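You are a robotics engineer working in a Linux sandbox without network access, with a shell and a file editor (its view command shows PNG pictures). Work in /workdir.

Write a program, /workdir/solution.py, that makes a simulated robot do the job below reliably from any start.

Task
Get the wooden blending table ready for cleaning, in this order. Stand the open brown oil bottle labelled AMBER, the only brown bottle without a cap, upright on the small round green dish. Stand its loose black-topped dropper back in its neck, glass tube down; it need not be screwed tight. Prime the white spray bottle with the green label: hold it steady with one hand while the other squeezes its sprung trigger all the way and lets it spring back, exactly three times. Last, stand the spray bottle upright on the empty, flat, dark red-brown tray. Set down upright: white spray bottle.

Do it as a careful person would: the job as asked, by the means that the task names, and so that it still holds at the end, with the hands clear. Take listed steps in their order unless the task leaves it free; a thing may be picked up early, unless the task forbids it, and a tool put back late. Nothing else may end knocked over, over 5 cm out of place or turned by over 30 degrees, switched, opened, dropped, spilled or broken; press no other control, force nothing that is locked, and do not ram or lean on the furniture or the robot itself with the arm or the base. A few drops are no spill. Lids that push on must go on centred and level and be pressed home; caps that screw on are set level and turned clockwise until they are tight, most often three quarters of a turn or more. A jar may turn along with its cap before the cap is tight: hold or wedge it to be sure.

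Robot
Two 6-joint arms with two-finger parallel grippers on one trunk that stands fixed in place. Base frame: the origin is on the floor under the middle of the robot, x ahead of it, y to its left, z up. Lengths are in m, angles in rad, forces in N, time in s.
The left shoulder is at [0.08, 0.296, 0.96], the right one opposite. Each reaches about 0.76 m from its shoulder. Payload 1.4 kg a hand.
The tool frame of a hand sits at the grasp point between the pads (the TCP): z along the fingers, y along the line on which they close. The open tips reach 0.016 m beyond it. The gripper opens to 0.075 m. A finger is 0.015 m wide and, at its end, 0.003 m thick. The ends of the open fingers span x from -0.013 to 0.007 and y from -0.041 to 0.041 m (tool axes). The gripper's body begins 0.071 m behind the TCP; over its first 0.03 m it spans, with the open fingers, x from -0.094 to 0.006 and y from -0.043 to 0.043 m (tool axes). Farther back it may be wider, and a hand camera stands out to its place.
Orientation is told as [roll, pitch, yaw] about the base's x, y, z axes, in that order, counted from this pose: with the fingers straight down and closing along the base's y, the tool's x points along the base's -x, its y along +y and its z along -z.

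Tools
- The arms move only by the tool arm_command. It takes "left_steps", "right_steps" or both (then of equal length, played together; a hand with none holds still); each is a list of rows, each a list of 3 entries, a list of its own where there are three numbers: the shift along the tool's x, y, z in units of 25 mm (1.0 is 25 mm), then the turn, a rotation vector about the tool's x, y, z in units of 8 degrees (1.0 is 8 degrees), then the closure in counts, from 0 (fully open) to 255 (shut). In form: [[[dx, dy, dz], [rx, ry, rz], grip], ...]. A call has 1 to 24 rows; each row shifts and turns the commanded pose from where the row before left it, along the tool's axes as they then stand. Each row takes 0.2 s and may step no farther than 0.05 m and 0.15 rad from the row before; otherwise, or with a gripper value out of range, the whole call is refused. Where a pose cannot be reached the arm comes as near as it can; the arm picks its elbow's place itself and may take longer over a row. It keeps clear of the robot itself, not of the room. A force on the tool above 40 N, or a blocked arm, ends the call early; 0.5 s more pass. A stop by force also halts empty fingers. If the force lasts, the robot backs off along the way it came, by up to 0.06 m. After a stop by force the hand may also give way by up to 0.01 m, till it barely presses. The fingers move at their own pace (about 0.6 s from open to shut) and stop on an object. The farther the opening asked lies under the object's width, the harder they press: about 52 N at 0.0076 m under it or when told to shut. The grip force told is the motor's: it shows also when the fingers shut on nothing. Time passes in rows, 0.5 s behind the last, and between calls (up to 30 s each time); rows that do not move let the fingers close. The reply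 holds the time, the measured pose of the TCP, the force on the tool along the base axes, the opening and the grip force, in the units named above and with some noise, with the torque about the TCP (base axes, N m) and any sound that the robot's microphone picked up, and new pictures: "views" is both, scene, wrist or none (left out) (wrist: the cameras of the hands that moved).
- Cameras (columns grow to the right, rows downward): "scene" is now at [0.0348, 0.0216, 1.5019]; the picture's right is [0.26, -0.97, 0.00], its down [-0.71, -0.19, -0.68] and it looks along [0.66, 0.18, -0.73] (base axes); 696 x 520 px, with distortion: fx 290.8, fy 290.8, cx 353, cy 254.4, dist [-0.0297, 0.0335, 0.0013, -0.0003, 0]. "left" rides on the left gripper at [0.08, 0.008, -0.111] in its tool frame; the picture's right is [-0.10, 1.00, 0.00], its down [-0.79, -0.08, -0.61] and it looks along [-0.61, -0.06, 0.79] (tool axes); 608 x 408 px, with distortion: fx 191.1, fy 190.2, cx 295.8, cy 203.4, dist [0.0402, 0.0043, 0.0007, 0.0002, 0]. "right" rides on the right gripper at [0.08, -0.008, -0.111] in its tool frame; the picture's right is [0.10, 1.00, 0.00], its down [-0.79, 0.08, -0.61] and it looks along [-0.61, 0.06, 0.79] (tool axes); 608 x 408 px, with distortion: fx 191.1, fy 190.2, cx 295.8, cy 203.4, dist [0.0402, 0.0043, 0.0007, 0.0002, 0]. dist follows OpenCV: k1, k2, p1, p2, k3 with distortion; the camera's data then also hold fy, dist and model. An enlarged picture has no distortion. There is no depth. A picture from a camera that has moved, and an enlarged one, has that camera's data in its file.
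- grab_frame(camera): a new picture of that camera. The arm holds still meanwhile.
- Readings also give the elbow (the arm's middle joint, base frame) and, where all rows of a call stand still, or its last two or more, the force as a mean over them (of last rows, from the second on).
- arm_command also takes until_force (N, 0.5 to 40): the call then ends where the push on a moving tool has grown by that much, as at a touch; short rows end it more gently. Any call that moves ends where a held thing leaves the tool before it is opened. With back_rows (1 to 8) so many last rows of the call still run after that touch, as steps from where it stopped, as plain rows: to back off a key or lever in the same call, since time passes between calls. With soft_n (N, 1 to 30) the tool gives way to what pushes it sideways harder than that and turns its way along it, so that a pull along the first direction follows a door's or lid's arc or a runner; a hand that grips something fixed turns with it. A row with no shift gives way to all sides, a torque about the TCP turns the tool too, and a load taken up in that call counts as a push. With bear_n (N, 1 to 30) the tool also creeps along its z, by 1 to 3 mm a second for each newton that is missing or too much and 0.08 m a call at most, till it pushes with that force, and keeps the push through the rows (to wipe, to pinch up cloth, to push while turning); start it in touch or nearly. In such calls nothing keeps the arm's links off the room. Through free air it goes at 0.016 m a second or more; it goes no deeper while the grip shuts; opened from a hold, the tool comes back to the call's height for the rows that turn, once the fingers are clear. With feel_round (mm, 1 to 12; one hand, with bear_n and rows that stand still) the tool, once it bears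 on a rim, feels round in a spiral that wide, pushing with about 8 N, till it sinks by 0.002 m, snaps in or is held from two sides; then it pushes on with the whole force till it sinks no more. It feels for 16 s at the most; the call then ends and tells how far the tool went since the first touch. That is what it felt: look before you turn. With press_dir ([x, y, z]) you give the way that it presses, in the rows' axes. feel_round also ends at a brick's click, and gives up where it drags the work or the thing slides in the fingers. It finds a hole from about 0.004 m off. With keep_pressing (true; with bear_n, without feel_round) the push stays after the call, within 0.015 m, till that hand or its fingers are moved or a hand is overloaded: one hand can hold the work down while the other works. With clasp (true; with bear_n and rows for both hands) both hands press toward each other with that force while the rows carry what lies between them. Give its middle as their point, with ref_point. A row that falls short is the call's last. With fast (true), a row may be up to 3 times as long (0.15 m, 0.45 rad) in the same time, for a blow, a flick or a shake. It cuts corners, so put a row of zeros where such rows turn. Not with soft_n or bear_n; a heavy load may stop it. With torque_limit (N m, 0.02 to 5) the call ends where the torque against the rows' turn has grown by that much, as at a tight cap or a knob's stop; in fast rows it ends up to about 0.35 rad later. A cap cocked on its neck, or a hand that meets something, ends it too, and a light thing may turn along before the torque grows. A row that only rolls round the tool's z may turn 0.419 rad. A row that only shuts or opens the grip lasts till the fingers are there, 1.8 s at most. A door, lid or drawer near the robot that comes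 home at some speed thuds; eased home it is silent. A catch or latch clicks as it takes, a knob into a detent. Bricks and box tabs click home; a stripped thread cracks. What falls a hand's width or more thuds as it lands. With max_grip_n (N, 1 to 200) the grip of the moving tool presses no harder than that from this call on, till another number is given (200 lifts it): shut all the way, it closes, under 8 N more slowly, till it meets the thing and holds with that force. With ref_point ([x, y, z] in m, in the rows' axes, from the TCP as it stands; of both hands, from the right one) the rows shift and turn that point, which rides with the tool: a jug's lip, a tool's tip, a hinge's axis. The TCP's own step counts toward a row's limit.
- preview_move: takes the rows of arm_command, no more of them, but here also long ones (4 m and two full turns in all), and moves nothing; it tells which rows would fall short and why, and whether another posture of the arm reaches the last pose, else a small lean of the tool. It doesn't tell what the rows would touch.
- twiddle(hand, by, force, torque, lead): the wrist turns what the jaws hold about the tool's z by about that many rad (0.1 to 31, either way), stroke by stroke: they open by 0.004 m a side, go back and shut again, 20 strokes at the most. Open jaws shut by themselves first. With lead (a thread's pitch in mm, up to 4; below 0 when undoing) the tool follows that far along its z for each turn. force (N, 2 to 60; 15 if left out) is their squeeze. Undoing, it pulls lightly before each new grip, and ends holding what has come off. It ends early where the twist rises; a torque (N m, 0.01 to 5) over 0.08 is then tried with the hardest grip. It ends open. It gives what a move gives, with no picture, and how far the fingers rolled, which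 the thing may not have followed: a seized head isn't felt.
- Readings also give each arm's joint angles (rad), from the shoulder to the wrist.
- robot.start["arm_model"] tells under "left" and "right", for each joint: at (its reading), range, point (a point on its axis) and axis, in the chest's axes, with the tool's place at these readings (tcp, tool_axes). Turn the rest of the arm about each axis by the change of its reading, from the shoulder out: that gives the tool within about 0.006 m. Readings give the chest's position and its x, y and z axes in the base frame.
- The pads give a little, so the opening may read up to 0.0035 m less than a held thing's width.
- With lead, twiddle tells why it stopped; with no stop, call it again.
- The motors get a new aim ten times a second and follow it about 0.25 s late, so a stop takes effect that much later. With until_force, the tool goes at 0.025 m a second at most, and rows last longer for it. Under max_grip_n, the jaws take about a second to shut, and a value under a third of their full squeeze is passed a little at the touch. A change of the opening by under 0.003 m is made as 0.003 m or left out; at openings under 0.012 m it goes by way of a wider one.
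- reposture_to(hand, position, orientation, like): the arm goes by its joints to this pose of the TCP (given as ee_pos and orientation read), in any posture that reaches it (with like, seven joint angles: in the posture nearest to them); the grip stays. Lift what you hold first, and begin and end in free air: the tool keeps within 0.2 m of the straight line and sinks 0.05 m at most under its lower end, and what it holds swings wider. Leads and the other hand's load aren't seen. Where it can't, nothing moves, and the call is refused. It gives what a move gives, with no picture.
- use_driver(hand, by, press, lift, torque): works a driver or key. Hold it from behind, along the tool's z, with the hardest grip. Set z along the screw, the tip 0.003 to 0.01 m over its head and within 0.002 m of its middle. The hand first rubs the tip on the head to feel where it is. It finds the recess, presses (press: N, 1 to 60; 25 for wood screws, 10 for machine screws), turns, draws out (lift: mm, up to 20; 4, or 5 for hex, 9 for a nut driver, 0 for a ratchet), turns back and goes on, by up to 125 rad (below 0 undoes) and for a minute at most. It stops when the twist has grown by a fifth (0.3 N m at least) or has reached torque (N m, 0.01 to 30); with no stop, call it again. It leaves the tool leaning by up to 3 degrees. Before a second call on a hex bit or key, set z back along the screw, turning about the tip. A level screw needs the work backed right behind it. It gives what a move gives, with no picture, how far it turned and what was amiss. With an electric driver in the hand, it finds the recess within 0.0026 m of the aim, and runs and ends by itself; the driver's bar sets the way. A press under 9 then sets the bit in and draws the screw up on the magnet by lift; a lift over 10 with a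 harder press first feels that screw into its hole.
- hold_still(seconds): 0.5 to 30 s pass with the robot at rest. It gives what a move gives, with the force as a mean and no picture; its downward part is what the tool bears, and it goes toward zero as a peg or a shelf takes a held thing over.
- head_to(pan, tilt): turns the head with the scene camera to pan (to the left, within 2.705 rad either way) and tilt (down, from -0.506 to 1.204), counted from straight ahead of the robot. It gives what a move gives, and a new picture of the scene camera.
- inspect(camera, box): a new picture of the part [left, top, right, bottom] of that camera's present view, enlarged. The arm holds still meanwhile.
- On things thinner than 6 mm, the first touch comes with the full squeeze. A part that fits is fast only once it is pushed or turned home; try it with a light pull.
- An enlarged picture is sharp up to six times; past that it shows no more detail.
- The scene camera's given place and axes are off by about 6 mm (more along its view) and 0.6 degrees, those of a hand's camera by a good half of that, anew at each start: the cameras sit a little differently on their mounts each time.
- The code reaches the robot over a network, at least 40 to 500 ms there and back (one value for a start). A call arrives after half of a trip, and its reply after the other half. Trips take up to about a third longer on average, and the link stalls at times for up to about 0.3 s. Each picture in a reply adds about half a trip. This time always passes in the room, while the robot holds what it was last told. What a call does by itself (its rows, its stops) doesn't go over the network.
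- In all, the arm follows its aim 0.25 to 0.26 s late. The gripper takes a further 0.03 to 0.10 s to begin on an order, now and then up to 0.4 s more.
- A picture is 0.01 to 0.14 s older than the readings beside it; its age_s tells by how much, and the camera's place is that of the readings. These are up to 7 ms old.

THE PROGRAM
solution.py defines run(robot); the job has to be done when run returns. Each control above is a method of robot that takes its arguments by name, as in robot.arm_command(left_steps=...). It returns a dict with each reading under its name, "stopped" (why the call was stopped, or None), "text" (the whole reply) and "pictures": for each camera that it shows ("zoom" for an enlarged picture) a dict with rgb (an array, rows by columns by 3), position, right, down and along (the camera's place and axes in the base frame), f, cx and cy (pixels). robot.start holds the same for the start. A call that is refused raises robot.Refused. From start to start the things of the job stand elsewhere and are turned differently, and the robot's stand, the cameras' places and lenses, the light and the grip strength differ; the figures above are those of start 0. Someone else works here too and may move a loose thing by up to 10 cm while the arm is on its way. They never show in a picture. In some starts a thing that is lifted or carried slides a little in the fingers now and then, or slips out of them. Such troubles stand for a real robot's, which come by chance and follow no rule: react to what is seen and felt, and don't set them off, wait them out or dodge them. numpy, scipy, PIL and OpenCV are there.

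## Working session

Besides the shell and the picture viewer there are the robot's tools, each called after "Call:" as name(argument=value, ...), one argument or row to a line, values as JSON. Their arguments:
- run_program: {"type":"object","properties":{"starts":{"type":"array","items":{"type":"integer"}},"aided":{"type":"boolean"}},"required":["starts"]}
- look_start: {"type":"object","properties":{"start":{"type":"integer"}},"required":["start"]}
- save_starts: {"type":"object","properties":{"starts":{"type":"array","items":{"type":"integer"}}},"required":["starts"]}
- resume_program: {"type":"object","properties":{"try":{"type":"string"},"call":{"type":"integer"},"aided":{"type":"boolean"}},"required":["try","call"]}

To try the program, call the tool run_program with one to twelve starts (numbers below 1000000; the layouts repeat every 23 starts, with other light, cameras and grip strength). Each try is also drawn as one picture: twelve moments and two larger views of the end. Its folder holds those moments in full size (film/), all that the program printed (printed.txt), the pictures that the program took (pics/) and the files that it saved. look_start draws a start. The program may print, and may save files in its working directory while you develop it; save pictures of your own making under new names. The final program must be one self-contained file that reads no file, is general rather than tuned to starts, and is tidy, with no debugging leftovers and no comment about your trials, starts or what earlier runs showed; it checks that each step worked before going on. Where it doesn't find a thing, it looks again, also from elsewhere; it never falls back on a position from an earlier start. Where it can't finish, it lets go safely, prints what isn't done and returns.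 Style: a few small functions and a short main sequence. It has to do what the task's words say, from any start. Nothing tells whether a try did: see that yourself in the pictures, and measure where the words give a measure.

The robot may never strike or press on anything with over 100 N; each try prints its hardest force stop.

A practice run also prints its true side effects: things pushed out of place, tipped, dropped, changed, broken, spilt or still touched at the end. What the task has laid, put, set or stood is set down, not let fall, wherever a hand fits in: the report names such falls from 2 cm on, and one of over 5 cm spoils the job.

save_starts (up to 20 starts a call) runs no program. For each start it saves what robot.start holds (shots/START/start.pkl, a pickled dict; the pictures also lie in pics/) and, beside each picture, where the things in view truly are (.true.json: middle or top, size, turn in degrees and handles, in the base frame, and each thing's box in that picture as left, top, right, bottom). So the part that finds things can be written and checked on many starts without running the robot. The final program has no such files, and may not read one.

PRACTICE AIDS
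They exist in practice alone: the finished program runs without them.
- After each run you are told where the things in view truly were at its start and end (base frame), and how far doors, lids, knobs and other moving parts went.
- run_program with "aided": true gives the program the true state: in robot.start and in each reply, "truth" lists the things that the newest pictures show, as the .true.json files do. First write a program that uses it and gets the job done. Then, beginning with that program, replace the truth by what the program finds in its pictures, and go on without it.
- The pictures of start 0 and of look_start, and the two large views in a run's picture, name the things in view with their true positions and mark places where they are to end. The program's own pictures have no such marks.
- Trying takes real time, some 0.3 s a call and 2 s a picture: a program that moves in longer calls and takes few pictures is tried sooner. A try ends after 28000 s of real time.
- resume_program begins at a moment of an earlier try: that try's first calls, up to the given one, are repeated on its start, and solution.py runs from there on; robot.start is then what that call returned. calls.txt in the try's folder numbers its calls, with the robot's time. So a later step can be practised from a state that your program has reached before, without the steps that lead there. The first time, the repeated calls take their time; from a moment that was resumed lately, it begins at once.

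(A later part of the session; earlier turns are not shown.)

Call:
run_program(
  starts=[15,16,17,18,19,20,21,22],
  aided=true,
)

```text
start 15: the program ran to its end; ended at 366 s after 317 calls; force stops 0; side effects: none; picture: runs/023_start15/film.png
truly, at the start (base frame, m): dropper bottle middle [0.607, 0.165, 0.977], turned 3.0 degrees; card dish middle [0.428, 0.142, 0.935], turned -5.0 degrees; dropper cap middle [0.57, 0.3, 0.985], turned -90.0 degrees; trigger bottle of glass cleaner middle [0.467, 0.032, 1.065], turned -170.0 degrees; card tray middle [0.534, -0.218, 0.936], turned -158.0 degrees; dropper bottle middle [0.712, 0.257, 0.977], turned -43.0 degrees; dropper bottle middle [0.718, 0.306, 0.977], turned -133.0 degrees; dropper bottle middle [0.718, 0.359, 0.977], turned 72.0 degrees; dropper bottle middle [0.677, 0.501, 0.977], turned -126.0 degrees; dropper cap middle [0.712, 0.257, 1.004], turned -43.0 degrees; dropper cap middle [0.718, 0.306, 1.004], turned -133.0 degrees; dropper cap middle [0.718, 0.359, 1.004], turned 72.0 degrees; blotter stand middle [0.74, -0.25, 0.95], turned -90.0 degrees; dropper cap middle [0.677, 0.501, 1.004], turned -126.0 degrees
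truly, at the end (base frame, m): dropper bottle middle [0.433, 0.141, 0.981], turned -7.0 degrees; card dish middle [0.428, 0.142, 0.935], turned -5.0 degrees; dropper cap middle [0.433, 0.141, 1.01], turned -140.0 degrees; trigger bottle of glass cleaner middle [0.533, -0.217, 1.071], turned -157.0 degrees; spray bottle trigger middle [0.566, -0.202, 1.161], turned to -0.0 degrees (shut 0.0, open 20.0); card tray middle [0.534, -0.218, 0.936], turned -158.0 degrees
truly, parts that move: spray bottle trigger turns from 0 (shut) to 20 (open) degrees: -0 at the start, -0 to 20 on the way, -0 at the end
Done.

start 16: the program ran to its end; ended at 534 s after 573 calls; force stops 0; side effects: none; picture: runs/023_start16/film.png
truly, at the start (base frame, m): dropper bottle middle [0.623, 0.106, 0.977], turned 15.0 degrees; card dish middle [0.464, 0.067, 0.935], turned -125.0 degrees; dropper cap middle [0.57, 0.2, 0.985], turned -90.0 degrees; trigger bottle of glass cleaner middle [0.544, -0.059, 1.065], turned -167.0 degrees; spray bottle trigger middle [0.58, -0.051, 1.155], turned to -0.0 degrees (shut 0.0, open 20.0); card tray middle [0.467, -0.224, 0.936], turned -5.0 degrees; dropper bottle middle [0.677, 0.401, 0.977], turned -126.0 degrees; dropper cap middle [0.677, 0.401, 1.004], turned -126.0 degrees; dropper bottle middle [0.681, 0.455, 0.977], turned 167.0 degrees; dropper bottle middle [0.718, 0.259, 0.977], turned 72.0 degrees; dropper cap middle [0.681, 0.455, 1.004], turned 167.0 degrees; dropper bottle middle [0.718, 0.206, 0.977], turned -133.0 degrees; dropper cap middle [0.718, 0.259, 1.004], turned 72.0 degrees; dropper bottle middle [0.712, 0.157, 0.977], turned -43.0 degrees; dropper cap middle [0.718, 0.206, 1.004],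 turned -133.0 degrees
truly, at the end (base frame, m): dropper bottle middle [0.467, 0.055, 0.981], turned -46.0 degrees; card dish middle [0.464, 0.066, 0.935], turned -126.0 degrees; dropper cap middle [0.467, 0.055, 1.01], turned 171.0 degrees; trigger bottle of glass cleaner middle [0.601, 0.176, 1.065], turned 165.0 degrees; spray bottle trigger middle [0.637, 0.166, 1.155], turned to -0.0 degrees (shut 0.0, open 20.0); card tray middle [0.467, -0.224, 0.936], turned -5.0 degrees
truly, parts that move: spray bottle trigger turns from 0 (shut) to 20 (open) degrees: -0 at the start, -0 to -0 on the way, -0 at the end
the bottle is not to be seen
the left arm has no clear way
the left arm has no clear way
the left arm has no clear way
the left arm has no clear way
there is no way to reach and carry the thing
the bottle is not to be seen
Not done: stand the dropper in the neck; prime the spray bottle; stand the spray bottle on the tray

start 17: the program ran to its end; ended at 473 s after 439 calls; force stops 0; side effects: spray tipped; picture: runs/023_start17/film.png
truly, at the start (base frame, m): dropper bottle middle [0.651, -0.124, 0.977], turned -169.0 degrees; card dish middle [0.434, -0.123, 0.935], turned -30.0 degrees; dropper cap middle [0.57, 0.1, 0.985], turned -90.0 degrees; trigger bottle of glass cleaner middle [0.559, -0.191, 1.065], turned 77.0 degrees; spray bottle trigger middle [0.551, -0.227, 1.155], turned to -0.0 degrees (shut 0.0, open 20.0); card tray middle [0.542, -0.374, 0.936], turned 129.0 degrees; dropper bottle middle [0.677, 0.301, 0.977], turned -126.0 degrees; dropper bottle middle [0.681, 0.355, 0.977], turned 167.0 degrees; dropper cap middle [0.677, 0.301, 1.004], turned -126.0 degrees; dropper cap middle [0.681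, 0.355, 1.004], turned 167.0 degrees; dropper bottle middle [0.725, 0.395, 0.977], turned -73.0 degrees; dropper bottle middle [0.718, 0.159, 0.977], turned 72.0 degrees; dropper cap middle [0.725, 0.395, 1.004], turned -73.0 degrees
truly, at the end (base frame, m): dropper bottle middle [0.439, -0.122, 0.981], turned -164.0 degrees; card dish middle [0.434, -0.123, 0.935], turned -30.0 degrees; dropper cap middle [0.439, -0.122, 1.01], turned -155.0 degrees; trigger bottle of glass cleaner middle [0.426, 0.089, 0.957], turned 139.0 degrees; spray bottle trigger middle [0.395, -0.004, 0.955], turned to -0.0 degrees (shut 0.0, open 20.0); card tray middle [0.542, -0.374, 0.936], turned 129.0 degrees
truly, parts that move: spray bottle trigger turns from 0 (shut) to 20 (open) degrees: -0 at the start, -0 to -0 on the way, -0 at the end
the right hand did not get to the spray
the trigger did not go all the way
the trigger did not go all the way
the trigger did not go all the way
the left hand has lost its hold
the spray is not to be seen
Not done: prime the spray bottle; stand the spray bottle on the tray

start 18: the program ran to its end; ended at 456 s after 344 calls; force stops 0; side effects: none; picture: runs/023_start18/film.png
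truly, at the start (base frame, m): dropper bottle middle [0.662, 0.207, 0.977], turned 51.0 degrees; card dish middle [0.443, 0.225, 0.935], turned 56.0 degrees; dropper cap middle [0.52, 0.35, 0.985], turned -90.0 degrees; trigger bottle of glass cleaner middle [0.502, 0.099, 1.065], turned -169.0 degrees; card tray middle [0.447, -0.078, 0.936], turned -121.0 degrees; dropper cap middle [0.662, 0.307, 1.004], turned -43.0 degrees; dropper bottle middle [0.662, 0.307, 0.977], turned -43.0 degrees; dropper cap middle [0.668, 0.356, 1.004], turned -133.0 degrees; dropper bottle middle [0.668, 0.356, 0.977], turned -133.0 degrees; dropper cap middle [0.668, 0.409, 1.004], turned 72.0 degrees; dropper bottle middle [0.668, 0.409, 0.977], turned 72.0 degrees; dropper cap middle [0.627, 0.551, 1.004], turned -126.0 degrees; dropper bottle middle [0.627, 0.551, 0.977], turned -126.0 degrees; dropper cap middle [0.723, 0.448, 1.004], turned 142.0 degrees; dropper cap middle [0.631, 0.605, 1.004], turned 167.0 degrees; dropper bottle middle [0.723, 0.448, 0.977], turned 142.0 degrees
truly, at the end (base frame, m): dropper bottle middle [0.444, 0.224, 0.981], turned 41.0 degrees; card dish middle [0.443, 0.225, 0.935], turned 56.0 degrees; dropper cap middle [0.444, 0.224, 1.01], turned -121.0 degrees; trigger bottle of glass cleaner middle [0.447, -0.077, 1.071], turned -118.0 degrees; spray bottle trigger middle [0.464, -0.045, 1.161], turned to -0.0 degrees (shut 0.0, open 20.0); card tray middle [0.447, -0.078, 0.936], turned -121.0 degrees; dropper cap middle [0.627, 0.551, 1.004], turned -126.0 degrees; dropper cap middle [0.668, 0.409, 1.004], turned 72.0 degrees
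truly, parts that move: spray bottle trigger turns from 0 (shut) to 20 (open) degrees: -0 at the start, -0 to 20 on the way, -0 at the end
Done.

start 19: the program ran to its end; ended at 242 s after 252 calls; force stops 0; side effects: none; picture: runs/023_start19/film.png
truly, at the start (base frame, m): dropper bottle middle [0.698, 0.139, 0.977], turned -122.0 degrees; card dish middle [0.584, 0.16, 0.935], turned -59.0 degrees; dropper cap middle [0.57, 0.3, 0.985], turned -90.0 degrees; trigger bottle of glass cleaner middle [0.438, -0.004, 1.065], turned 149.0 degrees; spray bottle trigger middle [0.47, -0.023, 1.155], turned to -0.0 degrees (shut 0.0, open 20.0); card tray middle [0.561, -0.224, 0.936], turned 135.0 degrees; dropper bottle middle [0.712, 0.257, 0.977], turned -43.0 degrees; dropper bottle middle [0.718, 0.306, 0.977], turned -133.0 degrees; dropper bottle middle [0.718, 0.359, 0.977], turned 72.0 degrees; dropper bottle middle [0.677, 0.501, 0.977], turned -126.0 degrees; dropper cap middle [0.712, 0.257, 1.004], turned -43.0 degrees; dropper cap middle [0.718, 0.306, 1.004], turned -133.0 degrees; dropper cap middle [0.718, 0.359, 1.004], turned 72.0 degrees; blotter stand middle [0.74, -0.25, 0.95], turned -90.0 degrees; dropper cap middle [0.677, 0.501, 1.004], turned -126.0 degrees
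truly, at the end (base frame, m): dropper bottle middle [0.585, 0.161, 0.981], turned -123.0 degrees; card dish middle [0.584, 0.16, 0.935], turned -59.0 degrees; dropper cap middle [0.585, 0.161, 1.01], turned -115.0 degrees; trigger bottle of glass cleaner middle [0.559, -0.223, 1.071], turned 135.0 degrees; spray bottle trigger middle [0.584, -0.249, 1.161], turned to -0.0 degrees (shut 0.0, open 20.0); card tray middle [0.561, -0.224, 0.936], turned 135.0 degrees
truly, parts that move: spray bottle trigger turns from 0 (shut) to 20 (open) degrees: -0 at the start, -0 to 20 on the way, -0 at the end
Done.

start 20: the program ran to its end; ended at 227 s after 236 calls; force stops 0; side effects: none; picture: runs/023_start20/film.png
truly, at the start (base frame, m): dropper bottle middle [0.664, 0.05, 0.977], turned 103.0 degrees; card dish middle [0.496, 0.067, 0.935], turned -121.0 degrees; dropper cap middle [0.52, 0.25, 0.985], turned -90.0 degrees; trigger bottle of glass cleaner middle [0.542, -0.069, 1.065], turned 66.0 degrees; spray bottle trigger middle [0.527, -0.103, 1.155], turned to -0.0 degrees (shut 0.0, open 20.0); card tray middle [0.403, -0.141, 0.936], turned -99.0 degrees; dropper cap middle [0.627, 0.451, 1.004], turned -126.0 degrees; dropper bottle middle [0.627, 0.451, 0.977], turned -126.0 degrees; dropper cap middle [0.668, 0.309, 1.004], turned 72.0 degrees; dropper cap middle [0.668, 0.256, 1.004], turned -133.0 degrees; dropper bottle middle [0.668, 0.309, 0.977], turned 72.0 degrees; dropper cap middle [0.662, 0.207, 1.004], turned -43.0 degrees; dropper bottle middle [0.668, 0.256, 0.977], turned -133.0 degrees; dropper bottle middle [0.662, 0.207, 0.977], turned -43.0 degrees; dropper cap middle [0.631, 0.505, 1.004], turned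 167.0 degrees; dropper bottle middle [0.631, 0.505, 0.977], turned 167.0 degrees
truly, at the end (base frame, m): dropper bottle middle [0.499, 0.063, 0.981], turned 92.0 degrees; card dish middle [0.496, 0.067, 0.935], turned -121.0 degrees; dropper cap middle [0.499, 0.063, 1.01], turned 125.0 degrees; trigger bottle of glass cleaner middle [0.411, -0.141, 1.071], turned 78.0 degrees; spray bottle trigger middle [0.403, -0.177, 1.161], turned to -0.0 degrees (shut 0.0, open 20.0); card tray middle [0.403, -0.141, 0.936], turned -99.0 degrees; dropper cap middle [0.627, 0.451, 1.004], turned -126.0 degrees; dropper cap middle [0.631, 0.505, 1.004], turned 167.0 degrees; dropper bottle middle [0.627, 0.451, 0.977], turned -126.0 degrees; dropper bottle middle [0.631, 0.505, 0.977], turned 167.0 degrees
truly, parts that move: spray bottle trigger turns from 0 (shut) to 20 (open) degrees: -0 at the start, -0 to 20 on the way, -0 at the end
Done.

start 21: the program ran to its end; ended at 333 s after 302 calls; force stops 0; side effects: none; picture: runs/023_start21/film.png
truly, at the start (base frame, m): dropper bottle middle [0.706, 0.112, 0.977], turned 135.0 degrees; card dish middle [0.394, 0.253, 0.935], turned -67.0 degrees; dropper cap middle [0.52, 0.35, 0.985], turned -90.0 degrees; trigger bottle of glass cleaner middle [0.548, 0.181, 1.065], turned 160.0 degrees; spray bottle trigger middle [0.583, 0.168, 1.155], turned to -0.0 degrees (shut 0.0, open 20.0); card tray middle [0.558, -0.221, 0.936], turned -111.0 degrees; dropper cap middle [0.662, 0.307, 1.004], turned -43.0 degrees; dropper bottle middle [0.662, 0.307, 0.977], turned -43.0 degrees; dropper cap middle [0.668, 0.356, 1.004], turned -133.0 degrees; dropper bottle middle [0.668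, 0.356, 0.977], turned -133.0 degrees; dropper cap middle [0.668, 0.409, 1.004], turned 72.0 degrees; dropper bottle middle [0.668, 0.409, 0.977], turned 72.0 degrees; dropper cap middle [0.627, 0.551, 1.004], turned -126.0 degrees; dropper bottle middle [0.627, 0.551, 0.977], turned -126.0 degrees; dropper cap middle [0.723, 0.448, 1.004], turned 142.0 degrees; dropper cap middle [0.631, 0.605, 1.004], turned 167.0 degrees
truly, at the end (base frame, m): dropper bottle middle [0.399, 0.249, 0.981], turned 112.0 degrees; card dish middle [0.394, 0.253, 0.935], turned -67.0 degrees; dropper cap middle [0.399, 0.249, 1.01], turned -100.0 degrees; trigger bottle of glass cleaner middle [0.547, -0.223, 1.071], turned 67.0 degrees; spray bottle trigger middle [0.533, -0.257, 1.161], turned to -0.0 degrees (shut 0.0, open 20.0); card tray middle [0.558, -0.221, 0.936], turned -111.0 degrees; dropper cap middle [0.627, 0.551, 1.004], turned -126.0 degrees
truly, parts that move: spray bottle trigger turns from 0 (shut) to 20 (open) degrees: -0 at the start, -0 to 20 on the way, -0 at the end; balance power switch turns from -10 (shut) to 10 (open) degrees: -10 at the start, -10 to -10 on the way, -10 at the end
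Done.

start 22: the program ran to its end; ended at 633 s after 418 calls; force stops 0; side effects: none; picture: runs/023_start22/film.png
truly, at the start (base frame, m): dropper bottle middle [0.697, 0.024, 0.977], turned 124.0 degrees; card dish middle [0.428, 0.092, 0.935], turned 83.0 degrees; dropper cap middle [0.57, 0.2, 0.985], turned -90.0 degrees; trigger bottle of glass cleaner middle [0.557, -0.021, 1.065], turned -171.0 degrees; card tray middle [0.477, -0.292, 0.936], turned -174.0 degrees; dropper bottle middle [0.677, 0.401, 0.977], turned -126.0 degrees; dropper bottle middle [0.718, 0.259, 0.977], turned 72.0 degrees; dropper bottle middle [0.718, 0.206, 0.977], turned -133.0 degrees; dropper bottle middle [0.712, 0.157, 0.977], turned -43.0 degrees; dropper cap middle [0.677, 0.401, 1.004], turned -126.0 degrees; dropper cap middle [0.718, 0.259, 1.004], turned 72.0 degrees; dropper bottle middle [0.681, 0.455, 0.977], turned 167.0 degrees; dropper cap middle [0.718, 0.206, 1.004], turned -133.0 degrees; dropper cap middle [0.712, 0.157, 1.004], turned -43.0 degrees
truly, at the end (base frame, m): dropper bottle middle [0.425, 0.088, 0.981], turned 92.0 degrees; card dish middle [0.428, 0.092, 0.935], turned 83.0 degrees; dropper cap middle [0.425, 0.088, 1.01], turned -121.0 degrees; trigger bottle of glass cleaner middle [0.539, -0.132, 1.065], turned 132.0 degrees; spray bottle trigger middle [0.564, -0.159, 1.155], turned to -0.0 degrees (shut 0.0, open 20.0); card tray middle [0.477, -0.292, 0.936], turned -174.0 degrees; dropper cap middle [0.677, 0.401, 1.004], turned -126.0 degrees
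truly, parts that move: spray bottle trigger turns from 0 (shut) to 20 (open) degrees: -0 at the start, -0 to 20 on the way, -0 at the end
the left hand did not get to the spray
the left hand did not get to the spray
the right hand has lost its hold
the right hand has lost its hold
Not done: stand the spray bottle on the tray
```

```bash
cd /workdir && for s in 16 17 22; do echo == $s; grep -E 'PLAN|SETBACK|unseen \[.[a-z]|Error|TEXT [^c]|PINCH|MOUNT|COLLAR' runs/023_start$s/log.txt | cut -c1-150; done
```

```text
== 16
#0 t0 MOUNT left [-7.7 -1.5  3.3]
#0 t0 MOUNT right [ 2.1  7.2 -3.7]
#8 t9 PLAN bottle -> dish left z0.056 p30 h20->-30 [0.639 0.11 ] [0.475 0.07 ]
#68 t64 PLAN dropper -> bottle left z0.076 p35 h10->-40 [0.585 0.204] [0.477 0.069]
#126 t115 COLLAR False true [ 0.  0. 37.] 15 0
#138 t126 COLLAR True true [ 1.  1. 30.] 3 3
#153 t136 SURVEY unseen ['bottle'] gone ['bottle'] edge 0.395 clutter 27
#153 t136 PLAN spray -> None left z0.188 p0 h-2->0 [ 0.558 -0.059] [0.615 0.24 ]
#227 t213 SURVEY unseen ['bottle'] gone ['bottle'] edge 0.395 clutter 24
#233 t223 PLAN spray -> None left z0.188 p0 h15->-30 [0.592 0.231] [ 0.615 -0.15 ]
#309 t297 SURVEY unseen ['bottle'] gone ['bottle'] edge 0.395 clutter 27
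#315 t307 PLAN spray -> None left z0.188 p0 h-31->-15 [ 0.609 -0.148] [0.615 0.18 ]
#397 t384 SURVEY unseen ['bottle'] gone ['bottle'] edge 0.39 clutter 25
#429 t412 SETBACK the bottle is not to be seen
#439 t413 SURVEY unseen ['bottle'] gone ['bottle'] edge 0.395 clutter 25
#446 t423 PLAN dropper -> None left z0.076 p25 h-30->-40 [0.477 0.057] [0.615 0.   ]
#463 t450 SETBACK the left arm has no clear way
#465 t453 SETBACK the left arm has no clear way
#467 t455 SETBACK the left arm has no clear way
#469 t458 SETBACK the left arm has no clear way
#499 t480 SURVEY unseen ['bottle'] gone ['bottle'] edge 0.395 clutter 24
#519 t502 SETBACK there is no way to reach and carry the thing
#531 t504 SURVEY unseen ['bottle'] gone ['bottle'] edge 0.39 clutter 24
#563 t531 SETBACK the bottle is not to be seen
#573 t532 SURVEY unseen ['bottle'] gone ['bottle'] edge 0.395 clutter 24
== 17
#0 t0 MOUNT left [ 4.2  0.4 -5.5]
#0 t0 MOUNT right [-3.1 -2.6  1.7]
#8 t9 PLAN spray -> None left z0.188 p0 h-57->-0 [ 0.563 -0.187] [0.46 0.24]
#90 t93 PLAN bottle -> dish right z0.056 p30 h20->30 [ 0.651 -0.124] [ 0.436 -0.123]
#136 t133 PLAN dropper -> bottle left z0.076 p25 h10->-60 [0.57  0.097] [ 0.438 -0.123]
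#197 t184 COLLAR False true [ 0.  0. 38.] 17 0
#213 t198 COLLAR True true [ 0.  0. 29.] 0 0
#246 t237 SETBACK the right hand did not get to the spray
#284 t286 PINCH 0.0314 -0.0 [0.462, 0.25, 1.066] 2 135.0
#286 t288 PINCH 0.0749 -0.0 [0.461, 0.247, 1.066] 1 133.0
#286 t288 SETBACK the trigger did not go all the way
#328 t339 PINCH 0.0317 -0.0 [0.471, 0.258, 1.067] 4 137.0
#330 t340 PINCH 0.0746 -0.0 [0.472, 0.252, 1.068] 5 136.0
#330 t340 SETBACK the trigger did not go all the way
#371 t391 PINCH 0.0314 -0.0 [0.47, 0.268, 1.066] 2 138.0
#373 t392 PINCH 0.0746 -0.0 [0.469, 0.265, 1.066] 2 137.0
#373 t392 SETBACK the trigger did not go all the way
#386 t411 PLAN spray -> None left z0.188 p0 h-13->-15 [0.469 0.268] [0.52 0.09]
#411 t440 TEXT None stopped in row 4 (left hand): the held thing left the tool; the commanded pose is now the measured one
#411 t440 SETBACK the left hand has lost its hold
#419 t448 SURVEY unseen ['spray'] gone ['spray'] edge 0.39 clutter 28
#434 t471 SETBACK the spray is not to be seen
#439 t472 SURVEY unseen ['spray'] gone ['spray'] edge 0.39 clutter 28
== 22
#0 t0 MOUNT left [-3.7 -0.1  4.1]
#0 t0 MOUNT right [ 3.1  0.9 -3.2]
#12 t10 SURVEY unseen ['bottle'] gone ['bottle'] edge 0.385 clutter 27
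#12 t10 PLAN spray -> None right z0.188 p0 h54->-0 [ 0.549 -0.017] [ 0.605 -0.18 ]
#75 t109 PLAN bottle -> dish left z0.056 p20 h350->330 [0.697 0.028] [0.43  0.095]
#131 t189 PLAN dropper -> bottle left z0.076 p35 h10->-30 [0.568 0.2  ] [0.429 0.093]
#188 t264 COLLAR True true [ 0.  0. 29.] 0 0
#209 t302 SETBACK the left hand did not get to the spray
#232 t342 SETBACK the left hand did not get to the spray
#242 t356 PLAN spray -> None right z0.188 p0 h12->15 [ 0.6   -0.184] [ 0.545 -0.15 ]
#267 t397 TEXT None stopped in row 4 (right hand): the held thing left the tool; the commanded pose is now the measured one
#267 t397 SETBACK the right hand has lost its hold
#276 t407 PLAN spray -> None right z0.188 p0 h-5->30 [ 0.594 -0.159] [ 0.545 -0.15 ]
#362 t541 PINCH 0.0522 20.0 [0.546, -0.152, 1.065] 1 133.0
#364 t544 PINCH 0.0747 -0.0 [0.545, -0.152, 1.065] 1 133.0
#366 t547 PINCH 0.0507 20.0 [0.546, -0.152, 1.065] 1 133.0
#368 t549 PINCH 0.0744 -0.0 [0.545, -0.152, 1.065] 1 133.0
#370 t551 PINCH 0.05 20.0 [0.546, -0.151, 1.065] 1 133.0
#372 t554 PINCH 0.0747 -0.0 [0.545, -0.152, 1.065] 1 133.0
#386 t578 PLAN spray -> tray right z0.188 p0 h-17->21 [ 0.54  -0.144] [ 0.477 -0.284]
#409 t618 TEXT None stopped in row 4 (right hand): the held thing left the tool; the commanded pose is now the measured one
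#409 t618 SETBACK the right hand has lost its hold
```

```bash
cd /workdir && wc -l src/* && ls dev && ls
```

```text
   81 src/10_head.py
  103 src/20_view.py
   54 src/30_shapes.py
  133 src/40_fit.py
   77 src/45_find.py
  141 src/50_arm.py
  173 src/60_plan.py
  140 src/65_bench.py
  231 src/70_moves.py
  240 src/80_main.py
 1373 total
_lib.py
arm0.py
base.py
big.py
build.sh
c2.py
c3.py
c4.py
calib.py
cm.py
col.py
data.py
e.py
e1.py
e2.py
e3.py
e4.py
e5.py
e6.py
e7.py
e8.py
e9.py
ed.py
f1.py
f2.py
f3.py
f4.py
f5.py
f6.py
f7.py
h1.py
hook.py
joints.py
lay0.pkl
lay1.pkl
lay10.pkl
lay11.pkl
lay12.pkl
lay13.pkl
lay14.pkl
lay15.pkl
lay16.pkl
lay17.pkl
lay18.pkl
lay19.pkl
lay2.pkl
lay20.pkl
lay21.pkl
lay22.pkl
lay3.pkl
lay4.pkl
lay5.pkl
lay6.pkl
lay7.pkl
lay8.pkl
lay9.pkl
manh.py
mont.py
p.sh
pl.py
pl2.py
pl3.py
prof.py
qs.py
rect.py
redo.py
req.py
res.py
sh2.py
show.py
sim.py
sol_021.py
t1.py
t2.py
t3.py
t4.py
t5.py
tr.py
v1.py
v2.py
v3.py
v4.py
v5.py
v6.py
v7.py
v8.py
__pycache__
dev
pics
runs
shots
solution.py
src
start0
view
```

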